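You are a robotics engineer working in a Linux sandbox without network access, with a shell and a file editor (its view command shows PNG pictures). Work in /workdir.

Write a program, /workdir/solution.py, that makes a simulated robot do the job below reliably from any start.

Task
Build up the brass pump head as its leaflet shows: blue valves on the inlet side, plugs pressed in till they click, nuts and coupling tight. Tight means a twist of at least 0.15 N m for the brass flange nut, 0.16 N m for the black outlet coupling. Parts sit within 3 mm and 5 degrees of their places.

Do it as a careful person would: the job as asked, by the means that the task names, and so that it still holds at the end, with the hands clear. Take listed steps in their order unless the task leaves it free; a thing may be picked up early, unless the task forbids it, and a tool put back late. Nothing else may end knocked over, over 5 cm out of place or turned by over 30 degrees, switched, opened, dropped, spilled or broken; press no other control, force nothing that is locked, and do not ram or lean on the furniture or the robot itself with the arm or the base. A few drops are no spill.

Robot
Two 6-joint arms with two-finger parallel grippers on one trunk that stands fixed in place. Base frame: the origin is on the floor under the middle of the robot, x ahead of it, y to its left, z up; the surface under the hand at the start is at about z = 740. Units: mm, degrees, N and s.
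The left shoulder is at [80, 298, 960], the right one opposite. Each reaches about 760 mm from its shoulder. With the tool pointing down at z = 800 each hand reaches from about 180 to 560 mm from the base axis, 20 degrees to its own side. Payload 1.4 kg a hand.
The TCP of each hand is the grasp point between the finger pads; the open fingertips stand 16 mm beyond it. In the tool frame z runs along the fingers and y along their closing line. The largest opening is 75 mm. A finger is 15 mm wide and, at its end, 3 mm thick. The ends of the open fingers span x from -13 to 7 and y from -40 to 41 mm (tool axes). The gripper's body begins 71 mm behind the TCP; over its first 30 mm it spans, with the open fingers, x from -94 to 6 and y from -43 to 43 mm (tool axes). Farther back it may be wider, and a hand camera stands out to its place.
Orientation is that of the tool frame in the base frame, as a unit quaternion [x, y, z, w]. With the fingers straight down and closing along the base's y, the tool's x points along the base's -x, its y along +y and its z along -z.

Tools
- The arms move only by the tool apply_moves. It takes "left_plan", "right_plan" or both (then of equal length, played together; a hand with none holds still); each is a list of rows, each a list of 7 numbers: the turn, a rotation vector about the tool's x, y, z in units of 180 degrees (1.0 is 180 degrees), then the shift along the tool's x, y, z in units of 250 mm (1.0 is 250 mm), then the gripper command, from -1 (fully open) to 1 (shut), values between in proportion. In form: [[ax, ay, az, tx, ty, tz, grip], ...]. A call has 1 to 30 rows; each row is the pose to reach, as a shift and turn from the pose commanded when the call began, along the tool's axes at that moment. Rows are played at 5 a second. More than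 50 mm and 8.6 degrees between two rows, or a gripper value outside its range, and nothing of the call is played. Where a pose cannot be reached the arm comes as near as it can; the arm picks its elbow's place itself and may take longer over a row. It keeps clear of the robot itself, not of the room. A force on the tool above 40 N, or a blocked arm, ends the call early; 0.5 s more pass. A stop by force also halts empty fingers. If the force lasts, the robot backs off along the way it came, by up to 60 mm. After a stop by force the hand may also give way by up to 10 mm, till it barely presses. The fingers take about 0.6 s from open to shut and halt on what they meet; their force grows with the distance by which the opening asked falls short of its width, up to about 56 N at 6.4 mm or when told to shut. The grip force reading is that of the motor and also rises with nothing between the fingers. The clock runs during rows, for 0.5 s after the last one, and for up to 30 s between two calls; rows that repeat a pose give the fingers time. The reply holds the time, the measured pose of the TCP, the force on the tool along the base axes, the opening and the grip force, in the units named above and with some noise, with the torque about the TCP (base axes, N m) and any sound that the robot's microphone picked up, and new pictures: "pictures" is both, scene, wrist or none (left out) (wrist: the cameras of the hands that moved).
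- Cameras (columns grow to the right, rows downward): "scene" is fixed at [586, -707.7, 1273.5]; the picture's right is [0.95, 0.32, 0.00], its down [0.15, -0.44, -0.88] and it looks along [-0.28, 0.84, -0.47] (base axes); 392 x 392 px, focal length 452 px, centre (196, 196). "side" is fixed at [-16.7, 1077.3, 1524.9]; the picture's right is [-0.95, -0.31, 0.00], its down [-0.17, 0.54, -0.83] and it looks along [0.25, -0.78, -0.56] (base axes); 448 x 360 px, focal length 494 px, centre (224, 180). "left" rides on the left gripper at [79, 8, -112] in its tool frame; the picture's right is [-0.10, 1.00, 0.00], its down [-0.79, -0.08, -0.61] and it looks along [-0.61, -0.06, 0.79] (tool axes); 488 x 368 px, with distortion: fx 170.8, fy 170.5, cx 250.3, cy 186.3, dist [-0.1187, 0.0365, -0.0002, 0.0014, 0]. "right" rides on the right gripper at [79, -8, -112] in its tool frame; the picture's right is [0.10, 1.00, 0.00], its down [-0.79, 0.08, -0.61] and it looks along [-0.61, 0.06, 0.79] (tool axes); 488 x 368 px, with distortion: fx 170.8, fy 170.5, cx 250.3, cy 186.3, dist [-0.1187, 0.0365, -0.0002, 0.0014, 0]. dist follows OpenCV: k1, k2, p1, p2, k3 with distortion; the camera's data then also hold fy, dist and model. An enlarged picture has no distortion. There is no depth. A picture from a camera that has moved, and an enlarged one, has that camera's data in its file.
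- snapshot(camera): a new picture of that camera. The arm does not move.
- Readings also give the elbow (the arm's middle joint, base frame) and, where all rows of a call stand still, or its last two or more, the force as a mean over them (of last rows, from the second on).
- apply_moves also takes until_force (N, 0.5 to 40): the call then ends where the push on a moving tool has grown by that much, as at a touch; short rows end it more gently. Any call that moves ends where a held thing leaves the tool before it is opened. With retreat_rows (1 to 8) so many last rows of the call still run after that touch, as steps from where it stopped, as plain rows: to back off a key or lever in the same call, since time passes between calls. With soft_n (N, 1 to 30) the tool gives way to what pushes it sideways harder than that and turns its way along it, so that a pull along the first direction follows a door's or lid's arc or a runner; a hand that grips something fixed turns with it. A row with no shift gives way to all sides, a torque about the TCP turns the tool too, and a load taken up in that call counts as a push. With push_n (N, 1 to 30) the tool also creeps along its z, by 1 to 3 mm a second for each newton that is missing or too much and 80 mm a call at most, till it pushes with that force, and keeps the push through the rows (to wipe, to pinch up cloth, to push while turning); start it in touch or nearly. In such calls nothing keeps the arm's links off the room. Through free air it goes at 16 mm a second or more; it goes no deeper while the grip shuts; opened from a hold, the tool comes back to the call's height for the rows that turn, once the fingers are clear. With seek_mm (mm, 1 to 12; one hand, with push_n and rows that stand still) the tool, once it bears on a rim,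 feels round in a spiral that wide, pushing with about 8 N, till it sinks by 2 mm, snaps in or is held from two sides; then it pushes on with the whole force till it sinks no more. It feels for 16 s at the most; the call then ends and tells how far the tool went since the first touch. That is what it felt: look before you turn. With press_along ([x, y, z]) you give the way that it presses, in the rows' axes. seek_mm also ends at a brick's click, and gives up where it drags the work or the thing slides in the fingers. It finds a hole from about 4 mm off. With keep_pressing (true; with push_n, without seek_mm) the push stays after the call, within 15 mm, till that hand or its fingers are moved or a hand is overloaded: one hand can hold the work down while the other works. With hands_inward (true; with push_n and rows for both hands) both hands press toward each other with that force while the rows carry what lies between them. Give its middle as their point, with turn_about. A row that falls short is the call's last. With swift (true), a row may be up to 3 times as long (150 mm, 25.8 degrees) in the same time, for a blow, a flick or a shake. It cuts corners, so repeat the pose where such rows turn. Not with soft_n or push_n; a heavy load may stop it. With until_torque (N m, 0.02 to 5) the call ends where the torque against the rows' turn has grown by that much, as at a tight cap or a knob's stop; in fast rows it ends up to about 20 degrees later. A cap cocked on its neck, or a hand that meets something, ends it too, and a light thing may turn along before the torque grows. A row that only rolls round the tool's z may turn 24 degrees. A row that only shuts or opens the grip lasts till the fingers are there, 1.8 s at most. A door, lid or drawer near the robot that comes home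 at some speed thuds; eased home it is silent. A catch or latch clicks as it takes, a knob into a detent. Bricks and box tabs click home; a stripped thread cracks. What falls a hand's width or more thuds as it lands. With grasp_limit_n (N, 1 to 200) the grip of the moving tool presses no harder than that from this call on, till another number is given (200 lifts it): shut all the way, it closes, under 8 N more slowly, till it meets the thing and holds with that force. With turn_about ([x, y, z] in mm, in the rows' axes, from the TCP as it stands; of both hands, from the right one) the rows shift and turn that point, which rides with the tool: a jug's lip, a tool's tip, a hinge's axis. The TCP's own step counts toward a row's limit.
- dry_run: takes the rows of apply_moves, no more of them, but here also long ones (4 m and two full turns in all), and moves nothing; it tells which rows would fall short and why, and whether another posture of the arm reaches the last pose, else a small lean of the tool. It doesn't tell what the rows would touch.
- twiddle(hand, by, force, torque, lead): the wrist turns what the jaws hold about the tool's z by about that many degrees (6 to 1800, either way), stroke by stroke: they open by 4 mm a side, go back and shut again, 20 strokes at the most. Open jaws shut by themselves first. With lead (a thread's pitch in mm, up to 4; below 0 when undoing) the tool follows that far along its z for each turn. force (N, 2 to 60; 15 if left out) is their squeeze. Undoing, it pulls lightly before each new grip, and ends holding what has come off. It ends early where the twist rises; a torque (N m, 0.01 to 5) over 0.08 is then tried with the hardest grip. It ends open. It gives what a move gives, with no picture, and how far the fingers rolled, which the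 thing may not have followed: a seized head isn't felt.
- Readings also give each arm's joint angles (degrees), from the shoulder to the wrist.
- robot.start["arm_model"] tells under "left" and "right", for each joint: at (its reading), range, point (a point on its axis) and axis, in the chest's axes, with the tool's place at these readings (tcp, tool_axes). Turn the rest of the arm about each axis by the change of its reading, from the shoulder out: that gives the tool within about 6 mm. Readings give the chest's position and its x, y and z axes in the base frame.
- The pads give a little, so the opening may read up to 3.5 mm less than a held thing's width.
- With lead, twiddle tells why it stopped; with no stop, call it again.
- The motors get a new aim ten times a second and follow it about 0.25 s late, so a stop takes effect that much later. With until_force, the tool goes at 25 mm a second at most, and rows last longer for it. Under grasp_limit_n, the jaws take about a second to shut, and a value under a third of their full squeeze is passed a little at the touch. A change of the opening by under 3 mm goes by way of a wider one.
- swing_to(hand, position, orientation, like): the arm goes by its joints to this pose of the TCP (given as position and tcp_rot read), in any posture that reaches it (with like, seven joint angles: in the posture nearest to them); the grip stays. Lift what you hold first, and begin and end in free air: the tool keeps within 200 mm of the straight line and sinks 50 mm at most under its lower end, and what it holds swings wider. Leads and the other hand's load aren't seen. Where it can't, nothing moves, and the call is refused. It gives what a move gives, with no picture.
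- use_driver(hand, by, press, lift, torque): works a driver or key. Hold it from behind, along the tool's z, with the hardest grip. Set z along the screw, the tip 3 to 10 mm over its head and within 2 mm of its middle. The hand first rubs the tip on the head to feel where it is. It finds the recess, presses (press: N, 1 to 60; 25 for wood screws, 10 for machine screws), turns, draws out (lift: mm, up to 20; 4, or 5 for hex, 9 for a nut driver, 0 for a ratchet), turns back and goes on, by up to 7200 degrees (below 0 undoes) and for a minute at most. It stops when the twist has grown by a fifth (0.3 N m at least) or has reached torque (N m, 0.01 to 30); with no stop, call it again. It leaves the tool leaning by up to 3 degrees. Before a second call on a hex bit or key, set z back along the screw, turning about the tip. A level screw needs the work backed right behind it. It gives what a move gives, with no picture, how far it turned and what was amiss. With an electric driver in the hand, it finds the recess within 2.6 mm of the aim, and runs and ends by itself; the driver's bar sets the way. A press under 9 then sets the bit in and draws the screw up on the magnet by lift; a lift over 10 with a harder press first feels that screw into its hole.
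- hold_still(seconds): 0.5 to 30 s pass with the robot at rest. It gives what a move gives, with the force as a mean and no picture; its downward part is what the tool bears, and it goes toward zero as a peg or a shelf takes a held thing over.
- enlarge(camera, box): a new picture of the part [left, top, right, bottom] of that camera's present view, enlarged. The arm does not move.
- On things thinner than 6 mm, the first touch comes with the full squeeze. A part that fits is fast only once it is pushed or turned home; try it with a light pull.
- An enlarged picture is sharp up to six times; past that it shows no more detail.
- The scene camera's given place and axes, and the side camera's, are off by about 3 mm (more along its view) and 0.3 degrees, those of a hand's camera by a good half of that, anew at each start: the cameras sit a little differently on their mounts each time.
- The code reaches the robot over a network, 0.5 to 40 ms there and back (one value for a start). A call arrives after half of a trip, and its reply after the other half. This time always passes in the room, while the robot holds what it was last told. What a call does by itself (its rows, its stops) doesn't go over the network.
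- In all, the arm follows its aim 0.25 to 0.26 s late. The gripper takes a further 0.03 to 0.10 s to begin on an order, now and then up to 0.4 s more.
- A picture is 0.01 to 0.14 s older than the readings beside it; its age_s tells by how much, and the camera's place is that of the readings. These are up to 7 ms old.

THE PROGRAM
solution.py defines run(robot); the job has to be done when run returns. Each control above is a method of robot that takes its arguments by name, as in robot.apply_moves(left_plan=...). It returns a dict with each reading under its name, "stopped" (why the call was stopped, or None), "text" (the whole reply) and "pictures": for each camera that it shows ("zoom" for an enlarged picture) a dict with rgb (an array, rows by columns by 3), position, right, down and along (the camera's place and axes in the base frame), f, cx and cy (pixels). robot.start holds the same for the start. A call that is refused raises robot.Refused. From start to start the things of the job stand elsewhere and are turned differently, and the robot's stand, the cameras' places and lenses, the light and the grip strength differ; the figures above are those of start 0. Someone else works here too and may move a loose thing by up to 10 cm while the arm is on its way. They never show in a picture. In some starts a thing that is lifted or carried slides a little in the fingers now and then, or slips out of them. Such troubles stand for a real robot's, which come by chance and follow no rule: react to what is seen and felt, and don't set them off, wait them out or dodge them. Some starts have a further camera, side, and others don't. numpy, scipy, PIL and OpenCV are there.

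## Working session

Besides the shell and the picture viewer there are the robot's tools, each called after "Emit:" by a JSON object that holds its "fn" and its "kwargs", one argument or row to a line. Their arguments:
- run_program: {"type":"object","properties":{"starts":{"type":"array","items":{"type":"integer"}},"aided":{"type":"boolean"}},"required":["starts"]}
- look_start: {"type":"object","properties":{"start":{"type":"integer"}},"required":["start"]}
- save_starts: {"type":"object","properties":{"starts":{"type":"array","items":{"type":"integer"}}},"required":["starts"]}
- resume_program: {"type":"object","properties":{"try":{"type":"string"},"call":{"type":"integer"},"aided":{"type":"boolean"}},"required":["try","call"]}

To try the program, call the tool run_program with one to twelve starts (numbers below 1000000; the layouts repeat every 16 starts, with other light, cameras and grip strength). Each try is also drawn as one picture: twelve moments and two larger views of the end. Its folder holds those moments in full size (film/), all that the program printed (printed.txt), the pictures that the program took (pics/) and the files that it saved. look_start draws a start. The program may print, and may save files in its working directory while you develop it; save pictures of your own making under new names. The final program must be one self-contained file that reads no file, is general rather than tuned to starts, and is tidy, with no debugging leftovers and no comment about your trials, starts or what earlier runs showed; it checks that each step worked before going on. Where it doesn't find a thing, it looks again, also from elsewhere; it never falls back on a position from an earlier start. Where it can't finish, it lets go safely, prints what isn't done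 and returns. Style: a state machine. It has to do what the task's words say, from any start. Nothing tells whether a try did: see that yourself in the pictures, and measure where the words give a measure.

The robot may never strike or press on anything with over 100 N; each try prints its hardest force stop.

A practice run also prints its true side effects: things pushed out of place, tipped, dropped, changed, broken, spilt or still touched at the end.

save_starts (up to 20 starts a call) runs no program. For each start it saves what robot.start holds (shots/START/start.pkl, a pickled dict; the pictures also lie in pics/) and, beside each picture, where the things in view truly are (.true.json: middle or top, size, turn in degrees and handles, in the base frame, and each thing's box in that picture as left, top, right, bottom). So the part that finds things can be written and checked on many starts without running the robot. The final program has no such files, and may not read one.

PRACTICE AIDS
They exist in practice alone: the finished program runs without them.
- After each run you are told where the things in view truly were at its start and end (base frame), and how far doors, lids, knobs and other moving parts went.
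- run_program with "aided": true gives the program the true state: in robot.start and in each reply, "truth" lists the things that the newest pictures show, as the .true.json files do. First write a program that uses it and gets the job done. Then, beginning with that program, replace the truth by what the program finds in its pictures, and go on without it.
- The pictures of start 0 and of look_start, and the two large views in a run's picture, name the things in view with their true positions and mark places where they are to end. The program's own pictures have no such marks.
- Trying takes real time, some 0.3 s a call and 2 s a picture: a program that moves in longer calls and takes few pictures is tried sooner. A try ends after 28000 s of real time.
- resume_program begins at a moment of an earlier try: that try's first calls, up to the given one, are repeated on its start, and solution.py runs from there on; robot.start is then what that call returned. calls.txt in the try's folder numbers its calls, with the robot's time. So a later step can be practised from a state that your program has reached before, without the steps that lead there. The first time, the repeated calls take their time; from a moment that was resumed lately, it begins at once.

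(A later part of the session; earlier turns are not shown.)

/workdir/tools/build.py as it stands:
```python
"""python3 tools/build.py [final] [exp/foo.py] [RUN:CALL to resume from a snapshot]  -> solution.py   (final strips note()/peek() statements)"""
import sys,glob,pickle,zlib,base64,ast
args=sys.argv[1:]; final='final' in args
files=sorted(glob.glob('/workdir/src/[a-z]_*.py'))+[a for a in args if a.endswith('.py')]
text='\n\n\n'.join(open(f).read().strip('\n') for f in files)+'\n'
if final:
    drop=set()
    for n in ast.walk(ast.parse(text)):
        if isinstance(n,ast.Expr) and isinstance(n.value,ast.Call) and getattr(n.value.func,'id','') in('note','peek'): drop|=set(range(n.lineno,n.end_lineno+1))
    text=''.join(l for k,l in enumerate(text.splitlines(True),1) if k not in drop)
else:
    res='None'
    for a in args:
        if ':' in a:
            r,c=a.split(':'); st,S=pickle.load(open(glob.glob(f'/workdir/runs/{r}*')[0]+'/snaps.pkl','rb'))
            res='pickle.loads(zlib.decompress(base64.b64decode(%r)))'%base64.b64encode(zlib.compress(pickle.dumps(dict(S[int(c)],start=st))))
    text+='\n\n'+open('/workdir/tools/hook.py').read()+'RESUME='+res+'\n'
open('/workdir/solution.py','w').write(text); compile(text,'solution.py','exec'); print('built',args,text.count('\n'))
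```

```bash
cd /workdir && cat src/h_*.py src/i_*.py src/z_*.py
```

```text
# ----------------------------------------------------------------------------------------------
# Planning: poses of the tool are tried by the hundred, and rated for reach and room
# ----------------------------------------------------------------------------------------------

PAD = Pose((0, 0, TIP - 5))    # the point between the fingertips that is put on a part
HOVER = 45.0
LEANS = np.array([-36, -24, -12, 0, 10, 20, 30, 40, 50]) * DEG
LIFT = np.array([0, -1, 0, 1, 0, 0])


def tool_turn(heading, lean, side=0.0):
    """The fingers point down, but for a lean towards the heading and one across it."""
    return spin(Z, heading) @ spin(X, side + 0 * lean) @ spin(Y, math.pi - lean)


def dip(lean):
    """How far the fingertips reach below the pad's point."""
    return 7 * abs(np.sin(lean)) + 5 * np.cos(lean)


def upright_grip(kind, heading, lean):
    """The tool's pose on an upright part, counted from the middle of its base."""
    return Pose(np.multiply.outer(kind.tip + dip(lean), Z)) @ tool_turn(heading, lean) @ PAD.inv


def grips(part):
    """Poses in which the tool can take a part, with a cost for each."""
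    kind = part.kind
    if kind is COVERS:
        heading, lean, side, along = combinations(part.heading + np.array([-90, 90]) * DEG, LEANS[2:],
                                                  np.arange(-20, 21, 5) * DEG, (-30, 0, 30))
        turned, pads = tool_turn(heading, lean, side), part.pose @ (kind.shape.middle + np.outer(along, Y))
        askew = np.arcsin(abs(turned.R[:, :, 1] @ part.pose.up))
        short = np.maximum(MAT_Z + 1 + dip(lean) + 22 * abs(np.sin(side)) - pads[:, 2], 0)
        bite = dip(lean) + 4 - short - 15 * np.sin(askew)
        cost = abs(lean) + 8 * askew + abs(along) / 30 + np.maximum(6 - bite, 0)
        return Pose(pads) @ turned @ Pose(np.outer(-short, Z)) @ PAD.inv, cost
    sides = 2 if part.lying else kind.sides
    heading, lean = combinations(part.heading * (sides != ROUND) + np.arange(sides) * 2 * math.pi / sides, LEANS)
    if part.lying:
        point = part.pose @ (Z * min(kind.tip + 7, kind.shape.height - 4))
        height = np.maximum(point[2], MAT_Z + 2 + dip(lean))
    else:
        point, upright = part.middle, part.pose.up[2] > 0
        height = point[2] - kind.shape.middle[2] + dip(lean) + (kind.tip if upright else max(3, kind.shape.height - 17))
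    return Pose(point * (X + Y) + np.outer(height, Z)) @ tool_turn(heading, lean) @ PAD.inv, abs(lean)


def posture_cost(q):
    """Grows towards the ends of the joints' ranges, and above all as the arm comes straight."""
    cost = (2 * np.exp(-slack(q).clip(0) / (6 * DEG)) + 3 * np.exp((35 * DEG - q[..., ELBOW]) / (12 * DEG))
            + q[..., SIDE] ** 2)
    return np.where((slack(q) > 2.5 * DEG) & (q[..., ELBOW] > 33 * DEG), cost, np.inf)


def rate(bench, arm, tools, opening, rises, but=None):
    """The cost of each pose in a stack, also at some heights above it; inf where it can't be had."""
    q = np.array([arm.calibration.joints(tools.shifted(rise * Z)) for rise in rises])
    cost = posture_cost(q).max(0)
    for level in q:
        k = np.flatnonzero(np.isfinite(cost))
        if len(k):
            centres, radii = arm_balls(arm, level[k], opening)
            known, clutter, mat = bench.gaps(centres, radii, but)
            nearest = np.minimum(np.minimum(known, clutter).clip(-5), np.where(radii > 4, mat, FAR).clip(0))
            cost[k] += (np.sqrt(radii) * np.exp(-nearest / (2 + radii / 8))).sum(1) / 3
            cost[k[(np.minimum(known, mat) < 0.3 + radii / 8).any(1)]] = np.inf
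    return cost


def best_landing(bench, arm, kind, held, goals, rise):
    """Of the poses that bring a held part to one of the goals, the best and its cost."""
    tools = goals @ held.inv
    cost = rate(bench, arm, tools, kind.width + 10, (0, rise / 2, rise))
    cost += 0.2 * abs(arm.calibration.joints(tools)[:, ROLL]) + 0.5 * np.arccos(-tools.up[:, 2].clip(-1, 1))
    return tools[cost.argmin()], cost.min()


def best_seating(bench, arm, kind, held, place):
    sides = 2 if kind is COVERS else ROUND
    goals = bench.seat(kind, place) @ spin(Z, np.arange(sides) * 2 * math.pi / sides)
    deepest = kind.seat if kind is PLUGS else kind.entered
    tool, cost = best_landing(bench, arm, kind, held, goals.shifted((deepest - kind.seat) * Z), kind.rim - deepest + 35)
    return tool.shifted((kind.seat - deepest) * Z), cost


@dataclass
class Plan:
    arm: Arm
    part: Part
    tool: Pose
    opening: float
    cost: float


def plan_pick(bench, arms, part, onward):
    """The best way to take a part, where onward(arm, held) is the cost of what follows; or None."""
    opening, plans = max(part.kind.width, part.kind.widest - 4) + 13, []
    tools, own_cost = grips(part)
    for arm in arms:
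        cost = own_cost + rate(bench, arm, tools, opening, (0, 15, HOVER), part)
        cost += 0.5 * np.sqrt(abs(arm.calibration.joints(tools.shifted(HOVER * Z)) - arm.q).max(1))
        tried = set()
        for k in np.argsort(cost)[:np.isfinite(cost).sum()]:
            held = tools[k].inv @ part.pose
            hold = tuple(np.round(held.up, 1))
            if hold not in tried and all(cost[k] < plan.cost for plan in plans):
                tried.add(hold)
                plans.append(Plan(arm, part, tools[k], opening, cost[k] + onward(arm, held)))
    return min((plan for plan in plans if math.isfinite(plan.cost)), key=lambda plan: plan.cost, default=None)


def plan_strokes(bench, arms, kind, place):
    """The arm, the lean and the first and last heading for the longest clockwise strokes on a part."""
    step, options = 5 * DEG, []
    for arm in arms:
        base = bench.seat(kind, place).p
        outward = math.atan2(*(base - arm.chain.foot)[1::-1])
        headings = outward + np.arange(26, -27, -1) * step
        for lean in LEANS[LEANS >= 0]:
            tools = Pose(base) @ upright_grip(kind, headings, lean + 0 * headings)
            cost = rate(bench, arm, tools, kind.widest + 9, (0, kind.entered - kind.seat, 30))
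            for length in (6, 12, 18, 24, 36) if kind.sides == ROUND else (12, 24, 36):
                spans = np.lib.stride_tricks.sliding_window_view(cost, length + 1).mean(1)
                first = spans.argmin()
                options.append((spans[first] + 2 * lean + 40 / length + 0.3 * norm(arm.q - arm.rest > 0.5) * -1,
                                arm, lean, headings[first], headings[first + length]))
    cost, *best = min(options, key=lambda option: option[0])
    if not math.isfinite(cost):
        raise Mishap(f"there is no room to turn the {kind.name}")
    return best


def lookout(bench, arm, point):
    """The cost and the posture of looking down on a point of the mat from well above all things."""
    heading, lean = combinations(np.arange(-90, 91, 15) * DEG, np.arange(-10, 51, 5) * DEG)
    outward = math.atan2(*(point - arm.chain.foot)[1::-1])
    tools = Pose(point) @ tool_turn(outward + heading, lean) @ Pose(np.outer(-215 / np.cos(lean), Z) - 20 * X)
    cost = rate(bench, arm, tools, OPEN, (0,)) / 4 + abs(lean) + 0.2 * abs(heading)
    return cost.min(), arm.calibration.joints(tools[cost.argmin()])


def travel(bench, arm, goal, load=NO_LOAD):
    """Goes to a posture over the lowest arch that keeps clear."""
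    share = np.linspace(0, 1, 41)[:, None]
    direct = arm.q + (goal - arm.q) * share ** 2 * (3 - 2 * share)
    best, least = None, -6.0
    for lift in np.array([0, 3, 6, 10, 15, 20, 27, 35, 45]) * DEG:
        path = np.clip(direct + lift * LIFT * np.sin(math.pi * share).clip(0) ** 0.7, LOWEST + 2 * DEG, HIGHEST - 2 * DEG)
        gaps = np.min(bench.gaps(*arm_balls(arm, path, max(arm.width, arm.opening), load)), 0)
        spare = (gaps - np.minimum(np.minimum(gaps[0] + 80 * share, gaps[-1] + 80 - 80 * share) - 4, 16)).min()
        if spare > least:
            best, least = path, spare
        if spare >= 0:
            break
    if best is None:
        raise Mishap(f"the {arm.side} arm finds no clear way")
    arm.follow(best, rest=1)
# ----------------------------------------------------------------------------------------------
# Fine work with soft, sticky joints
# ----------------------------------------------------------------------------------------------


def landing_error(arm, held, goal, span):
    """By how much a held part would miss its goal if the shoulder alone lowered it.

    Gives the miss in x, in y and by its heading at the distance span, and how it changes with each joint.
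    """
    part = arm.tool @ held
    jacobian = arm.chain.jacobian(arm.q, held.p)
    sinking = np.eye(3) - np.outer(jacobian[:3, SHOULDER], Z) / jacobian[2, SHOULDER]
    return (np.r_[(sinking @ (part.p - goal.p))[:2], span * wrap(part.yaw - goal.yaw, math.pi)],
            np.r_[(sinking @ jacobian[:3])[:2], span * jacobian[5:]])


def trim(arm, held, goal, span, tolerance):
    """Steers a held part over its goal with the wrist.

    A joint that has come to rest jumps when it is nudged, so each one backs off and comes up anew.
    """
    joints = np.array([PITCH, SIDE, ROLL] if span else [PITCH, SIDE])
    lead = np.where(abs(arm.aim - arm.q - BALANCE) > 0.45 * FRICTION, arm.aim - arm.q, BALANCE + 0.8 * FRICTION)
    for _ in range(5):
        miss, change = landing_error(arm, held, goal, span)
        note("  trim", miss, np.degrees(arm.aim - arm.q))
        if norm(miss) < tolerance:
            return
        step = np.zeros(6)
        step[joints] = -np.linalg.lstsq(change[:, joints], miss, rcond=None)[0]
        moved = abs(step) * norm(change, axis=0) > 0.5 * tolerance
        aim = np.where(moved, arm.q + step + lead, arm.eased)
        back = moved * (2 * (lead - BALANCE) + np.sign(lead - BALANCE) * (abs(step) + 1.0 * DEG))
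        arm.play(aim - np.outer([1, 1, 0.3, 0.15, 0, 0], back))
        lead = np.where(moved, arm.aim - arm.q, lead)


def sink(arm, point, depth):
    """Lowers a point of the tool by the shoulder alone, or raises it, while friction holds the rest."""
    start = arm.eased
    start[SHOULDER] = arm.q[SHOULDER] + BALANCE[SHOULDER] + math.copysign(FRICTION[SHOULDER], depth)
    end = start.copy()
    end[SHOULDER] -= depth / arm.chain.jacobian(arm.q, point)[2, SHOULDER]
    arm.play(np.linspace(start, end, 4))


def stroke(arm, pivot, angle, descent, **options):
    """Turns the tool clockwise about the upright through pivot, bearing down lightly as it descends."""
    share = np.linspace(0, 1, math.ceil(angle / (7.5 * DEG)) + 1)
    tools = Pose(pivot - np.outer(share * descent, Z)) @ spin(Z, -share * angle) @ Pose(-pivot) @ arm.tool
    path, point = arm.calibration.joints(tools), arm.tool.inv @ pivot
    ways = np.clip(np.gradient(path, axis=0) / (0.15 * DEG), -1, 1) * (np.arange(6) != SHOULDER)
    return arm.play([arm.bearing_down(q, point, 1.5) + FRICTION * way for q, way in zip(path, ways)], **options)
# ----------------------------------------------------------------------------------------------
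# The job as a state machine: each state's method does its work and names the next state
# ----------------------------------------------------------------------------------------------


class State(Enum):
    FIND_HEAD = auto()
    SURVEY = auto()
    CHOOSE = auto()
    APPROACH = auto()
    GRASP = auto()
    ALIGN = auto()
    INSERT = auto()
    PRESS = auto()
    RELEASE = auto()
    SCREW = auto()
    CHECK = auto()
    RECOVER = auto()
    FINISH = auto()


class Job:
    def __init__(self, robot):
        self.robot = robot
        self.arms = [Arm(robot, "left"), Arm(robot, "right")]
        self.steps = [(kind, place) for kind in KINDS for place in kind.places]
        self.bench = self.plan = self.held = None
        self.mishaps = self.surveys = self.approaches = 0

    @property
    def kind(self):
        return self.steps[0][0]

    @property
    def seat(self):
        return self.bench.seat(*self.steps[0])

    @property
    def height(self):
        """Of the held part's base over the mat."""
        return (self.arm.tool @ self.held).p[2] - MAT_Z

    def use(self, arm):
        if arm is not self.arm:
            travel(self.bench, self.arm, self.arm.rest)
        self.arm = arm

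    def go_to(self, tool):
        load = NO_LOAD if self.held is None else self.kind.load(self.held)
        travel(self.bench, self.arm, self.arm.calibration.joints(tool), load)

    def rise(self, height):
        self.arm.glide(self.arm.tool.shifted(height * Z))

    def plan_for(self, part):
        kind, place = self.steps[0]
        return plan_pick(self.bench, self.arms, part, lambda arm, held: best_seating(self.bench, arm, kind, held, place)[1])

    def watch_work(self):
        """Looks how the part sits in the fingers and where the head is behind it."""
        arm, shape = self.arm, self.kind.shape
        rim = self.seat.p + (self.kind.rim - self.kind.seat) * Z
        view = arm.look(np.r_[ball(rim, 60), ball(arm.tool @ self.held @ shape.middle, shape.radius + 8)])
        prior = arm.mount.inv @ self.held
        fit = fit_edges(view, shape, prior, prior, spread_about(self.held, PAD, 0.6, [0.5, 0.7, 0.5]))
        slid = fit_shape(view, shape, prior, spread_about(self.held, PAD, [3, 0.6, 3], [0.7, 6, 0.7]))
        note("  held", fit.support, twdeg(prior.twist_to(fit.pose)), "slid", slid.support, twdeg(prior.twist_to(slid.pose)))
        if slid.support > fit.support + 0.06:
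            fit = slid
        self.held = arm.mount @ fit.pose
        view.hide(fit.pose @ shape.corners, 1.5)
        return self.bench.sight(arm, view)

    def find_head(self):
        for camera in sorted(self.robot.start["pictures"], key=lambda name: name in ("left", "right")):
            head = find_head(self.robot, camera)
            if head is not None:
                self.bench = Bench(head)
                break
        for arm in self.arms:
            arm.follow([arm.rest])
            arm.anchor()
        if self.bench is None:
            raise Mishap("the pump head wasn't found")
        return State.SURVEY

    def survey(self):
        self.surveys += 1
        points = self.bench.head @ np.array([(x, side * y, 0) for side in (-1, 1)
                                             for x, y in ((-140, 90), (130, 90), (130, 265), (-140, 265))])
        costs = np.array([[lookout(self.bench, arm, point)[0] + norm(point - arm.chain.foot) / 2000
                           for point in points] for arm in self.arms])
        for k in (1, 0):
            self.use(self.arms[k])
            self.arm.opening = OPEN
            for point in points[(costs.argmin(0) == k) & np.isfinite(costs[k])]:
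                travel(self.bench, self.arm, lookout(self.bench, self.arm, point)[1])
                self.bench.sight(self.arm, self.arm.look(self.bench.head @ HEAD.corners))
                self.bench.scan(self.arm, point, 190)
        self.bench.chart()
        return State.CHOOSE

    def choose(self):
        if not self.steps:
            return State.FINISH
        self.approaches = 0
        parts = [part for part in self.bench.parts if part.kind is self.kind]
        for part in sorted(parts, key=lambda p: norm(p.middle - self.seat.p) + 1000 * p.pose.tilt):
            self.plan = self.plan_for(part)
            if self.plan:
                return State.APPROACH
        if self.surveys >= 2:
            return State.FINISH
        return State.SURVEY

    def approach(self):
        plan, part = self.plan, self.plan.part
        self.use(plan.arm)
        self.arm.opening = plan.opening
        hover = plan.tool.shifted(HOVER * Z)
        for out in (0, 25, 50, 75):
            eye = hover @ self.arm.mount.p + out * X
            if np.isinf(STAND.cast(eye, unit(part.pose @ part.kind.shape.corners - 10 * X - eye))[0]).all():
                break
        self.go_to(hover.shifted(out * (X + 0.5 * Z)))
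        self.bench.scan(self.arm, part.middle, 100)
        self.bench.parts = [other for other in self.bench.parts if other is not part]
        alike = [kind for kind in KINDS if kind.stuffs == self.kind.stuffs]
        part = self.bench.inspect(self.arm, part.middle, part.heading, alike)
        self.plan = part and part.kind is self.kind and self.plan_for(part)
        if not self.plan:
            raise Mishap(f"the {self.kind.name} doesn't lie as it did")
        self.approaches += 1
        moved = self.plan.arm is not self.arm or norm(plan.tool.twist_to(self.plan.tool)[3:]) > 35 * DEG
        return State.APPROACH if moved and self.approaches < 3 else State.GRASP

    def grasp(self):
        plan, kind = self.plan, self.kind
        self.use(plan.arm)
        arm = self.arm
        arm.opening = plan.opening
        off = arm.tool.twist_to(plan.tool.shifted(HOVER * Z))
        if norm(off[:3]) > 5 or norm(off[3:]) > 5 * DEG:
            self.go_to(plan.tool.shifted(HOVER * Z))
        arm.glide(plan.tool, 0.15, rest=1)
        note("  down", arm.tool.p - plan.tool.p)
        arm.grip(0)
        if not kind.width - 4.5 < arm.width < kind.widest + 2:
            raise Mishap(f"the fingers didn't close on the {kind.name}")
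        held = arm.tool.inv @ plan.part.pose
        self.held = held.shifted(-Y * (held @ kind.shape.middle)[1])
        self.bench.parts.remove(plan.part)
        self.rise(HOVER)
        return State.ALIGN

    def align(self):
        kind, place = self.steps[0]
        for height in (30, 6):
            tool, cost = best_seating(self.bench, self.arm, kind, self.held, place)
            if not math.isfinite(cost):
                raise Mishap(f"the {kind.name} can't be put in as it is held")
            if height == 30:
                self.go_to(tool.shifted((kind.rim - kind.seat + height) * Z))
            else:
                part = self.arm.tool @ self.held
                yaw = part.yaw - wrap(part.yaw - self.seat.yaw, math.pi) * (kind is COVERS)
                self.arm.glide(Pose(self.seat.p + (kind.rim - kind.seat + height) * Z) @ spin(Z, yaw) @ self.held.inv, 0.15, rest=1)
            if not self.watch_work():
                raise Mishap("the head doesn't show behind the part")
        return State.INSERT

    def insert(self):
        arm, kind = self.arm, self.kind
        rim = self.seat.shifted((kind.rim - kind.seat) * Z)
        for offset in np.r_[np.zeros((2, 3)), 1.0 * ring(6), 2.0 * ring(10)]:
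            trim(arm, self.held, rim.shifted(offset), STUD_Y * (kind is COVERS), 0.5)
            sink(arm, self.held.p, self.height - kind.rim + 7)
            note("  peck", offset[:2], (arm.tool @ self.held).p - rim.p, np.degrees((arm.tool @ self.held).up[:2]),
                 STUD_Y * wrap((arm.tool @ self.held).yaw - rim.yaw, math.pi) * (kind is COVERS), "lead", np.degrees(arm.aim - arm.q))
            if self.height < kind.rim - 3:
                if kind is PLUGS:
                    return State.PRESS
                arm.glide(arm.tool.shifted((kind.entered - 2 - self.height) * Z), 0.1)
                note("  in", (arm.tool @ self.held).p - rim.p, arm.force)
                if self.height < kind.entered + 2:
                    return State.RELEASE
            self.watch_work()
            sink(arm, self.held.p, self.height - kind.rim - 5)
        raise Mishap(f"the {kind.name} doesn't go in")

    def press(self):
        arm = self.arm
        for force in (4, 7, 10, 13, 16, 19):
            arm.play(np.linspace(arm.aim, arm.bearing_down(arm.q, self.held.p, force), 4)[1:])
            note("  press", force, self.height, arm.heard)
            if "snap" in arm.heard:
                break
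        arm.heard = ""
        arm.play(np.linspace(arm.aim, arm.eased, 4)[1:])
        return State.RELEASE

    def release(self):
        self.arm.grip(self.kind.width + 10)
        self.held = None
        self.rise(35)
        return State.CHECK

    def see_seated(self, low, high):
        kind = self.kind
        view = self.arm.look(ball(self.seat @ kind.shape.middle, max(55, kind.shape.radius + 10)))
        self.bench.sight(self.arm, view)
        place = self.seat.shifted(((low + high) / 2 - kind.seat) * Z)
        fit = fit_shape(view, kind.shape, view.pose.inv @ place, spread([0.3, 0.3, 1 + (high - low) / 2], [0.3, 0.3, 20 if kind is NUTS else 0.3]))
        pose = view.pose @ fit.pose
        note("  seated", fit.support, fit.count, (self.seat.inv @ pose).p, np.degrees(pose.yaw))
        return pose

    def check(self):
        kind = self.kind
        self.last = self.see_seated(kind.seat, kind.entered if kind.twist else kind.seat)
        if kind.twist:
            return State.SCREW
        self.bench.build_in(*self.steps.pop(0))
        self.surveys = self.mishaps = 0
        return State.CHOOSE

    def screw(self):
        return State.FINISH

    def recover(self):
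        return State.FINISH

    def finish(self):
        for kind, place in self.steps[:1]:
            print(f"not done: {kind.name} at {place}")
        return None


def run(robot):
    job, state = Job(robot), State.FIND_HEAD
    while state is not None:
        try:
            state = getattr(job, state.name.lower())()
        except (Mishap, robot.Refused) as trouble:
            print(f"{state.name}: {trouble}")
            state = None if state is State.FINISH else State.RECOVER
```

View /workdir/start0/pics/000_scene.png

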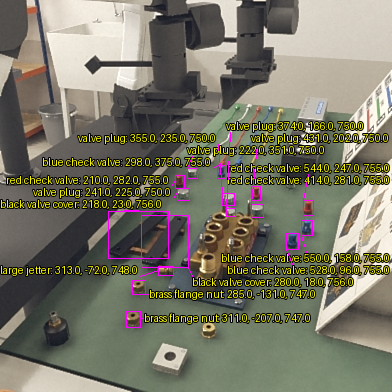

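```bash
cd /workdir && python3 tools/build.py && cat tools/dev.py tools/show.py && ls runs
```

```text
built [] 1629
import sys,glob,os,time
sys.path.insert(0,'/workdir/tools')
from io_ import *
for _f in sorted(glob.glob('/workdir/src/[a-y]_*.py')): exec(compile(open(_f).read(),_f,'exec'))
def draw(view,items,im=None,scale=1):
    im=view.rgb.astype(np.uint8).copy() if im is None else im
    if scale!=1: im=cv2.resize(im,None,fx=scale,fy=scale,interpolation=cv2.INTER_CUBIC)
    for shape,pose,col in items:
        pts,pix,n,s=visible_edges(view,shape,pose)
        for p,nn in zip(pix,n):
            t=np.array([nn[1],-nn[0]])*.7
            a=((p-t+.5)*scale-.5)*16;b=((p+t+.5)*scale-.5)*16
            cv2.line(im,(int(a[0]),int(a[1])),(int(b[0]),int(b[1])),col,1,cv2.LINE_AA,4)
    return im
def label(im,t,y=12):
    cv2.putText(im,t,(2,y),0,.42,(0,0,0),3);cv2.putText(im,t,(2,y),0,.42,(255,255,0),1); return im
PAL=np.array([[0,110,0],[70,110,160],[220,170,0],[255,0,0],[0,0,255],[0,0,0],[200,200,200],[150,70,30],[0,0,0]],np.float32)
def stuffim(view):
    s=view.stuff.copy(); s[...,STEEL]-=s[...,BLACK]*.7
    im=np.clip(s@PAL,0,255); im[view.hidden>0]=im[view.hidden>0]*.5+[60,0,60]; return im.astype(np.uint8)
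def twdeg(t): return np.r_[t[:3],np.degrees(t[3:])]
def oldrun(d):
    """pictures of exp runs matched with their log entries"""
    st,LOG=pickle.load(open(d+'/log.pkl','rb')); fs=sorted(glob.glob(d+'/pics/*zoom.png')); out=[]; last=st; hist=[]
    for l in LOG:
        if 'left_position' in l['rep']: last=l['rep']; hist.append(l)
        if l['name']=='enlarge': out.append(dict(file=fs[len(out)],cam=l['kw']['camera'],rep=last,move=hist[-1] if hist else None))
    return st,out
def getrun(name):
    """log of a run, and a dict: call number -> picture file"""
    d=glob.glob('/workdir/runs/'+name+'*')[0] if not os.path.isdir('/workdir/runs/'+name) else '/workdir/runs/'+name
    st,LOG,FITS=pickle.load(open(d+'/log.pkl','rb')); fs=sorted(glob.glob(d+'/pics/*zoom.png'),key=lambda f:int(os.path.basename(f).split('_')[0]))
    Zs=[l['n'] for l in LOG if l['name']=='enlarge']
    return st,LOG,FITS,dict(zip(Zs,fs[len(fs)-len(Zs):]))
"""./py tools/show.py RUN first last [cols] [size] [cam]: enlarged pictures of a run with their fits"""
from dev import *
d=glob.glob('runs/'+sys.argv[1]+'*')[0]; a,b=int(sys.argv[2]),int(sys.argv[3]); cols=int(sys.argv[4]) if len(sys.argv)>4 else 5; size=int(sys.argv[5]) if len(sys.argv)>5 else 320
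only=sys.argv[6].split(',') if len(sys.argv)>6 else None
st,LOG,FITS=pickle.load(open(d+'/log.pkl','rb')); fs=sorted(glob.glob(d+'/pics/*zoom.png'),key=lambda f:int(os.path.basename(f).split('_')[0])); ims=[]
Zs=[l for l in LOG if l['name']=='enlarge']
for l,f in zip(Zs,fs[len(fs)-len(Zs):]):
    F=[x for x in FITS if x['n']==l['n']]
    if not a<=l['n']<=b or (only and l['kw']['camera'] not in only and not any(x['name'] in only for x in F) and str(l['n']) not in only): continue
    im=np.array(Image.open(f).convert('RGB')); k=size/max(im.shape[:2]); im=cv2.resize(((im/255.)**.75*255).astype(np.uint8),None,fx=k,fy=k,interpolation=cv2.INTER_AREA if k<1 else cv2.INTER_CUBIC)
    F=sorted(F,key=lambda x:-x['support'])[:3]
    for x,c in list(zip(F,[(0,255,255),(255,0,255),(255,128,0)]))[::-1]:
        for p in x['pix']:
            u=((p+.5)*k-.5).round().astype(int)
            if 0<=u[0]<im.shape[1] and 0<=u[1]<im.shape[0]: im[u[1],u[0]]=c
    ims.append(label(im,f"{l['n']} "+' '.join(f"{x['name'][:5]} {x['support']:.2f}" for x in F)))
tile(ims,'view/a.png',cols)
002_start0
003_start2
004_start2
005_start2
006_start0
006_start1
006_start10
006_start12
006_start14
006_start3
006_start7
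006_start8
007_start2
008_start2
008_start4
009_start2
010_start2
011_start2
012_start16
012_start17
012_start24
012_start25
012_start28
012_start30
013_start28
```

Emit:
{"fn": "run_program", "kwargs": {
  "starts": [22,27,19]
}}

```text
start 22: the program ran to its end; ended at 252 s after 196 calls; force stops 0; side effects: ph inlet2 is still touched; picture: runs/014_start22/film.png
truly, at the start (base frame, mm): blue check valve middle [414.0, 183.0, 755.0], turned -119.0 degrees; blue check valve middle [347.0, 183.0, 755.0], turned 83.0 degrees; blue check valve middle [386.0, 120.0, 755.0], turned -56.0 degrees; black valve cover middle [269.0, -36.0, 756.0], turned -81.0 degrees; red check valve middle [308.0, 263.0, 755.0], turned -134.0 degrees; red check valve middle [285.0, 190.0, 755.0], turned -130.0 degrees; red check valve middle [261.0, 271.0, 755.0], turned -122.0 degrees; black valve cover middle [331.0, -34.0, 756.0], turned -87.0 degrees; large jetter middle [352.0, -239.0, 753.0], turned -149.0 degrees; valve plug middle [411.0, 273.0, 750.0], turned 92.0 degrees; valve plug middle [560.0, 321.0, 750.0], turned 7.0 degrees; valve plug middle [326.0, 99.0, 750.0], turned -109.0 degrees; brass flange nut middle [288.0, -170.0, 747.0], turned -110.0 degrees; brass flange nut middle [494.0, -224.0, 747.0], turned -29.0 degrees; valve plug middle [474.0, 290.0, 750.0], turned 100.0 degrees; valve plug middle [528.0, 134.0, 750.0], turned 21.0 degrees
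truly, at the end (base frame, mm): blue check valve middle [414.0, 183.0, 755.0], turned -119.0 degrees; blue check valve middle [347.0, 183.0, 755.0], turned 83.0 degrees; blue check valve middle [430.0, -61.0, 810.0], turned -65.0 degrees; black valve cover middle [269.0, -36.0, 756.0], turned -81.0 degrees; red check valve middle [308.0, 263.0, 755.0], turned -134.0 degrees; red check valve middle [285.0, 190.0, 755.0], turned -130.0 degrees; red check valve middle [261.0, 271.0, 755.0], turned -122.0 degrees; black valve cover middle [331.0, -34.0, 756.0], turned -87.0 degrees; large jetter middle [352.0, -239.0, 753.0], turned -149.0 degrees; valve plug middle [411.0, 273.0, 750.0], turned 92.0 degrees; valve plug middle [560.0, 321.0, 750.0], turned 7.0 degrees; valve plug middle [326.0, 99.0, 750.0], turned -109.0 degrees; brass flange nut middle [288.0, -170.0, 747.0], turned -110.0 degrees; brass flange nut middle [494.0, -224.0, 747.0], turned -29.0 degrees; valve plug middle [474.0, 290.0, 750.0], turned 100.0 degrees; valve plug middle [528.0, 134.0, 750.0], turned 21.0 degrees
INSERT: the blue valve doesn't go in
not done: blue valve at (-27.0, -43.0)
calls 196 sim 252 real 385 cpu 49

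start 27: the program ran to its end; ended at 326 s after 238 calls; force stops 0; side effects: none; picture: runs/014_start27/film.png
truly, at the start (base frame, mm): blue check valve middle [471.0, 196.0, 755.0], turned 129.0 degrees; blue check valve middle [394.0, 317.0, 755.0], turned 69.0 degrees; blue check valve middle [373.0, 78.0, 755.0], turned -28.0 degrees; black valve cover middle [320.0, -32.0, 756.0], turned -90.0 degrees; red check valve middle [271.0, -32.0, 755.0], turned -7.0 degrees; red check valve middle [323.0, 108.0, 755.0], turned -21.0 degrees; red check valve middle [610.0, 21.0, 755.0], turned -161.0 degrees; black valve cover middle [378.0, -57.0, 756.0], turned -91.0 degrees; large jetter middle [270.0, -295.0, 753.0], turned -121.0 degrees; valve plug middle [568.0, 145.0, 750.0], turned -100.0 degrees; valve plug middle [292.0, 246.0, 750.0], turned -122.0 degrees; valve plug middle [376.0, 140.0, 750.0], turned -112.0 degrees; brass flange nut middle [388.0, -241.0, 747.0], turned -72.0 degrees; brass flange nut middle [277.0, -164.0, 747.0], turned 85.0 degrees; valve plug middle [514.0, 357.0, 750.0], turned 164.0 degrees; valve plug middle [417.0, 266.0, 750.0], turned -7.0 degrees
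truly, at the end (base frame, mm): blue check valve middle [478.0, -17.0, 789.0], turned 110.0 degrees; blue check valve middle [478.0, 25.0, 789.0], turned 11.0 degrees; blue check valve middle [478.0, -61.0, 789.0], turned -59.0 degrees; black valve cover middle [320.0, -32.0, 756.0], turned -90.0 degrees; red check valve middle [271.0, -32.0, 755.0], turned -7.0 degrees; red check valve middle [367.0, 55.0, 755.0], turned -24.0 degrees; red check valve middle [532.0, -60.0, 789.0], turned -176.0 degrees; black valve cover middle [378.0, -57.0, 756.0], turned -91.0 degrees; large jetter middle [270.0, -295.0, 753.0], turned -121.0 degrees; valve plug middle [568.0, 145.0, 750.0], turned -100.0 degrees; valve plug middle [292.0, 246.0, 750.0], turned -122.0 degrees; valve plug middle [376.0, 140.0, 750.0], turned -112.0 degrees; brass flange nut middle [388.0, -241.0, 747.0], turned -72.0 degrees; brass flange nut middle [277.0, -164.0, 747.0], turned 85.0 degrees; valve plug middle [514.0, 357.0, 750.0], turned 164.0 degrees; valve plug middle [417.0, 266.0, 750.0], turned -7.0 degrees
APPROACH: the red valve doesn't lie as it did
not done: red valve at (27.0, 0.0)
calls 238 sim 324 real 489 cpu 62

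start 19: the program ran to its end; ended at 155 s after 125 calls; force stops 0; side effects: none; picture: runs/014_start19/film.png
truly, at the start (base frame, mm): blue check valve middle [578.0, 271.0, 755.0], turned 92.0 degrees; blue check valve middle [170.0, -64.0, 755.0], turned -27.0 degrees; blue check valve middle [443.0, 154.0, 755.0], turned 91.0 degrees; black valve cover middle [220.0, -82.0, 756.0], turned -90.0 degrees; red check valve middle [499.0, 141.0, 755.0], turned -9.0 degrees; red check valve middle [312.0, 95.0, 755.0], turned 87.0 degrees; red check valve middle [420.0, 299.0, 755.0], turned -90.0 degrees; black valve cover middle [286.0, -72.0, 756.0], turned -91.0 degrees; large jetter middle [538.0, -157.0, 753.0], turned 12.0 degrees; valve plug middle [331.0, 147.0, 750.0], turned 34.0 degrees; valve plug middle [597.0, 197.0, 750.0], turned -15.0 degrees; valve plug middle [519.0, -62.0, 750.0], turned -167.0 degrees; brass flange nut middle [299.0, -207.0, 747.0], turned -117.0 degrees; brass flange nut middle [477.0, -387.0, 747.0], turned 43.0 degrees; valve plug middle [511.0, 65.0, 750.0], turned -150.0 degrees; valve plug middle [232.0, 248.0, 750.0], turned -111.0 degrees
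truly, at the end (base frame, mm): blue check valve middle [556.0, 198.0, 755.0], turned 86.0 degrees; blue check valve middle [170.0, -64.0, 755.0], turned -27.0 degrees; blue check valve middle [378.0, -110.0, 789.0], turned 44.0 degrees; black valve cover middle [220.0, -82.0, 756.0], turned -90.0 degrees; red check valve middle [499.0, 141.0, 755.0], turned -9.0 degrees; red check valve middle [312.0, 95.0, 755.0], turned 87.0 degrees; red check valve middle [420.0, 299.0, 755.0], turned -90.0 degrees; black valve cover middle [286.0, -72.0, 756.0], turned -91.0 degrees; large jetter middle [538.0, -157.0, 753.0], turned 12.0 degrees; valve plug middle [331.0, 147.0, 750.0], turned 34.0 degrees; valve plug middle [597.0, 197.0, 750.0], turned -15.0 degrees; valve plug middle [519.0, -62.0, 750.0], turned -167.0 degrees; brass flange nut middle [299.0, -207.0, 747.0], turned -117.0 degrees; brass flange nut middle [477.0, -387.0, 747.0], turned 43.0 degrees; valve plug middle [511.0, 65.0, 750.0], turned -150.0 degrees; valve plug middle [232.0, 248.0, 750.0], turned -111.0 degrees
APPROACH: the blue valve doesn't lie as it did
not done: blue valve at (-27.0, 0.0)
calls 125 sim 154 real 258 cpu 50
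```

```bash
cd /workdir && cat runs/014_start22/notes.txt | cut -c1-220 | head -90
```

```text
[0 0s] FIND_HEAD
[7 10s] SURVEY
[16 15s]   identify cover 0.61 [270.4 -36.7 751.1] tilt 2 heading 9
[17 15s]   identify cover 0.85 [334.6 -34.5 751.] tilt 9 heading 3
[21 23s]   identify nut 0.57 [495.7 -226.5 746.9] tilt 0 heading -35
[27 30s]   identify plug 0.42 [478.7 -380.4 754.] tilt 79 heading -87
[32 35s]   identify plug 0.41 [216.3 -380.4 754.] tilt 87 heading -96
[35 35s]   identify cover 0.45 [172.2 -203.1 741.5] tilt 12 heading 180
[58 62s]   identify cover 0.44 [175.4 162.9 755.5] tilt 12 heading 180
[62 62s]   identify red valve 0.51 [333.4 378.2 748.8] tilt 70 heading 91
[63 62s]   identify jetter 0.21 [419.2 382.4 748.5] tilt 103 heading -83
[65 62s]   identify blue valve 0.50 [377.4 402.9 750.] tilt 76 heading 101
[65 62s]   parts [3, 3, 6, 2, 4, 1, 1] [456.77 -19.56 740.]
[65 62s] CHOOSE blue valve (-27.0, -43.0)
[65 62s]   plan left 5.45 [-28. 23. 133. -9. 2. 2.] lean 30
[65 62s] APPROACH
[68 71s]   identify blue valve 0.79 [387.2 118.5 754.7] tilt 0 heading 0
[68 71s]   plan left 4.97 [-28. 23. 133. -9. 2. 2.] lean 30
[68 71s] GRASP
[69 75s]   down [0.07 1.26 -0.85]
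[72 78s] ALIGN
[74 81s]   held 0.71 [1.6 3.26 0.13 0.18 -0.36 -0.] slid 0.73 [0.76 3.81 0.81 0.14 -0.78 -0.01]
[74 81s]   sight 0.76 622 [0.75 0.35 -1.07]
[76 83s]   held 0.72 [-0.25 0.26 0.23 -0.19 0.08 0.01] slid 0.72 [-1.6 1.03 1.17 -0.28 0.16 0.01]
[76 83s] INSERT
[76 83s]   trim [1.08 2.75 -0.] [-0.48 0.98 1.33 -1.48 0.46 -0.5]
[77 85s]   trim [0.39 -0.54 -0.] [-0.13 0.59 -0.09 -0.94 0.66 -0.32]
[78 87s]   trim [-0.12 -1.05 -0.] [-0.06 0.33 -0.09 -0.78 0.39 -0.32]
[79 88s]   trim [-0.21 1.93 -0.] [-0.07 0.31 -0.1 -1.11 0.92 -0.32]
[80 90s]   trim [-0.13 0.19 -0.] [-0.16 0.3 -0.1 -1.19 0.57 -0.32]
[81 91s]   peck [0. 0.] [-0.95 -0.65 -2.7] [1.14 0.26] -0.00 lead [-0.04 1.43 -0.18 -0.11 0.39 -0.22]
[82 91s]   held 0.73 [-0.21 0.05 0.21 -0.14 -0.11 0.01] slid 0.73 [-1.21 0.67 1.04 -0.4 -0.47 0.01]
[83 93s]   trim [0.68 -0.48 -0.] [-0.08 -2.01 -0.06 -0.18 0.33 -0.32]
[84 95s]   trim [0.82 -1.62 -0.] [-0.03 -0.79 -0.06 0.84 0.3 -0.22]
[85 97s]   trim [1.16 -0.35 -0.] [-0.03 -0.7 -0.08 1.14 0.46 -0.22]
[86 98s]   trim [0.89 -0.08 -0.] [-0.05 -0.69 -0.08 1.31 0.53 -0.22]
[87 100s]   trim [1.02 0.2 -0.] [-0.07 -0.65 -0.1 1.48 0.67 -0.22]
[89 103s]   peck [0. 0.] [0.75 1.24 -2.18] [0.94 0.34] -0.00 lead [-0.13 1.54 -0.2 0.39 0.28 -0.22]
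[90 103s]   held 0.74 [-0.21 0.03 0.11 -0.27 -0. 0.01] slid 0.74 [-0.99 0.48 0.73 -0.5 -0.18 0.01]
[91 105s]   trim [-0.9 -0.39 -0.] [-0.08 -1.99 -0.01 0.26 0.28 -0.22]
[92 107s]   trim [0.96 0.26 -0.] [-0.11 -0.73 -0.06 0.42 0.61 -0.22]
[93 108s]   trim [1.02 -1.46 -0.] [-0.07 -0.74 -0.08 0.84 0.65 -0.22]
[94 110s]   trim [0.25 -0.53 -0.] [-0.09 -0.71 -0.07 0.98 0.55 -0.22]
[95 112s]   trim [0.43 -0.56 -0.] [-0.08 -0.71 -0.05 1.13 0.38 -0.22]
[97 115s]   peck [1. 0.] [-0.55 0.73 -2.18] [0.98 0.44] -0.00 lead [-0.05 1.53 -0.17 0.33 0.27 -0.22]
[98 115s]   held 0.75 [-0.19 -0. 0.1 -0.19 -0.03 0.01] slid 0.75 [-0.83 0.36 0.61 -0.44 -0.16 -0.]
[99 116s]   trim [0.14 -0.08 -0.] [-0.09 -1.84 -0. 0.21 0.28 -0.22]
[100 118s]   peck [0.5 0.87] [-0.14 0.88 -1.18] [0.98 0.75] -0.00 lead [-0.08 1.62 -0.17 0.33 0.18 -0.22]
[101 118s]   held 0.74 [-0.06 0.07 0.1 -0.19 -0.04 0.] slid 0.74 [-0.66 0.41 0.56 -0.35 -0.06 -0.]
[102 119s]   trim [0.72 0.32 -0.] [-0.13 -1.81 -0.1 0.21 0.26 -0.22]
[103 121s]   trim [-0.03 -0.64 -0.] [0.01 -0.8 -0.1 0.6 0.79 -0.22]
[104 123s]   trim [1.66 -1.57 -0.] [-0. -0.66 -0.09 1.13 0.76 -0.22]
[105 125s]   trim [-0.23 0.16 -0.] [0.02 -0.66 -0.1 1.1 0.37 -0.22]
[106 126s]   peck [-0.5 0.87] [-0.14 1.88 -1.] [0.97 0.76] -0.00 lead [-0.12 1.65 -0.19 0.4 0.16 -0.22]
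[107 126s]   held 0.74 [-0.16 0.06 0.04 -0.07 -0.05 0.01] slid 0.73 [-0.78 0.42 0.52 -0.16 -0.08 0.]
[108 128s]   trim [0.08 1.23 -0.] [-0.04 -1.8 -0.07 0.21 0.17 -0.22]
[109 130s]   trim [0.72 -0.46 -0.] [0.05 -0.73 -0.1 0.71 0.83 -0.22]
[110 131s]   trim [0.7 -0.13 -0.] [-0. -0.71 -0.08 0.84 0.26 -0.22]
[111 133s]   trim [-0.71 0.66 -0.] [0.04 -0.73 -0.11 0.66 0.87 -0.22]
[112 135s]   trim [1.63 -1.66 -0.] [0.05 -0.71 -0.07 1.15 0.38 -0.22]
[114 138s]   peck [-1. 0.] [-1.49 1.22 -1.25] [1.07 0.82] -0.00 lead [-0.04 1.62 -0.17 0.42 0.18 -0.22]
[115 138s]   held 0.75 [-0.14 0.11 0. -0.05 -0.01 0.01] slid 0.75 [-0.63 0.41 0.39 -0.13 -0.12 -0.]
[116 140s]   trim [-0.84 1.6 -0.] [0.04 -1.88 -0.02 0.19 0.18 -0.22]
[117 141s]   trim [1.82 -0.4 -0.] [0.07 -0.74 -0.09 0.93 0.81 -0.22]
[118 143s]   trim [-0.24 0.7 -0.] [0.09 -0.7 -0.11 0.8 0.99 -0.22]
[119 145s]   trim [-0.85 0.62 -0.] [0.04 -0.72 -0.09 0.56 0.81 -0.12]
[120 146s]   trim [1.02 -1.1 -0.] [-0.01 -0.68 -0.09 0.89 0.26 -0.12]
[122 150s]   peck [-0.5 -0.87] [-0.92 -0.94 -2.52] [1.01 1.31] -0.00 lead [0.03 1.49 -0.21 0.3 0.28 -0.12]
[123 150s]   held 0.74 [-0.14 -0.01 -0.03 -0.03 0.05 0.01] slid 0.74 [-0.38 0.12 0.15 -0.1 0.08 0.]
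[124 151s]   trim [0.39 -0. -0.] [-0.07 -1.86 -0.07 0.25 0.28 -0.22]
[125 153s]   peck [0.5 -0.87] [-0.4 -0.82 -2.36] [1.02 1.4] -0.00 lead [-0.01 1.46 -0.2 0.31 0.26 -0.12]
[126 153s]   held 0.72 [-0.12 0.11 0.04 0.04 0.14 0.] slid 0.73 [-0.43 0.28 0.21 0.11 0.31 0.]
[127 154s]   trim [-2.11 -1.17 -0.] [-0.02 -1.69 -0.1 0.17 0.26 -0.12]
[128 156s]   trim [2.46 -1.09 -0.] [0.03 -0.78 -0.11 1.1 0.9 -0.12]
[129 158s]   trim [-0.9 0.7 -0.] [-0.03 -0.72 -0.1 0.84 0.67 -0.12]
[130 160s]   trim [0.18 -1.23 -0.] [-0.01 -0.68 -0.18 1.16 0.27 -0.12]
[131 161s]   trim [-0.55 0.74 -0.] [0.04 -0.68 -0.16 0.93 0.76 -0.12]
[133 164s]   peck [2. 0.] [1.01 0.23 -1.5] [0.63 1.] -0.00 lead [0.03 1.59 -0.23 0.28 0.18 -0.12]
[134 164s]   held 0.72 [-0.12 0.06 -0.03 -0.1 0.06 0.] slid 0.71 [-2.32 1.28 0.9 1.91 4.56 0.04]
[135 166s]   trim [-0.2 -1.24 -0.] [0.08 -1.88 -0.12 0.19 0.27 -0.12]
[136 168s]   trim [0.71 -0.91 -0.] [-0. -0.76 -0.18 0.83 0.26 -0.12]
[137 170s]   trim [-0.6 0.04 -0.] [-0.05 -0.73 -0.17 0.73 0.07 -0.12]
[138 171s]   trim [0.7 -0.44 -0.] [0.01 -0.67 -0.18 0.93 0.42 -0.11]
[139 173s]   trim [-0.72 0.12 -0.] [-0.02 -0.67 -0.2 0.81 0.09 -0.12]
[141 176s]   peck [1.62 1.18] [1.22 1.14 -1.29] [0.66 0.99] -0.00 lead [0.02 1.62 -0.27 0.32 0.29 -0.12]
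[142 176s]   held 0.74 [-0.13 0.04 0.01 0.03 0.07 0.01] slid 0.74 [-0.43 0.2 0.21 0.09 0.09 0.01]
[143 178s]   trim [0.79 -0.96 -0.] [0.01 -1.85 -0.12 0.19 0.36 -0.11]
[144 180s]   trim [-0.13 -1.35 -0.] [0.09 -0.71 -0.18 0.78 0.29 -0.12]
[145 181s]   trim [1.05 -0.78 -0.] [0.04 -0.69 -0.18 1.09 0.26 -0.12]
[146 183s]   trim [0.61 -0.21 -0.] [0.04 -0.68 -0.16 1.22 0.27 -0.12]
```

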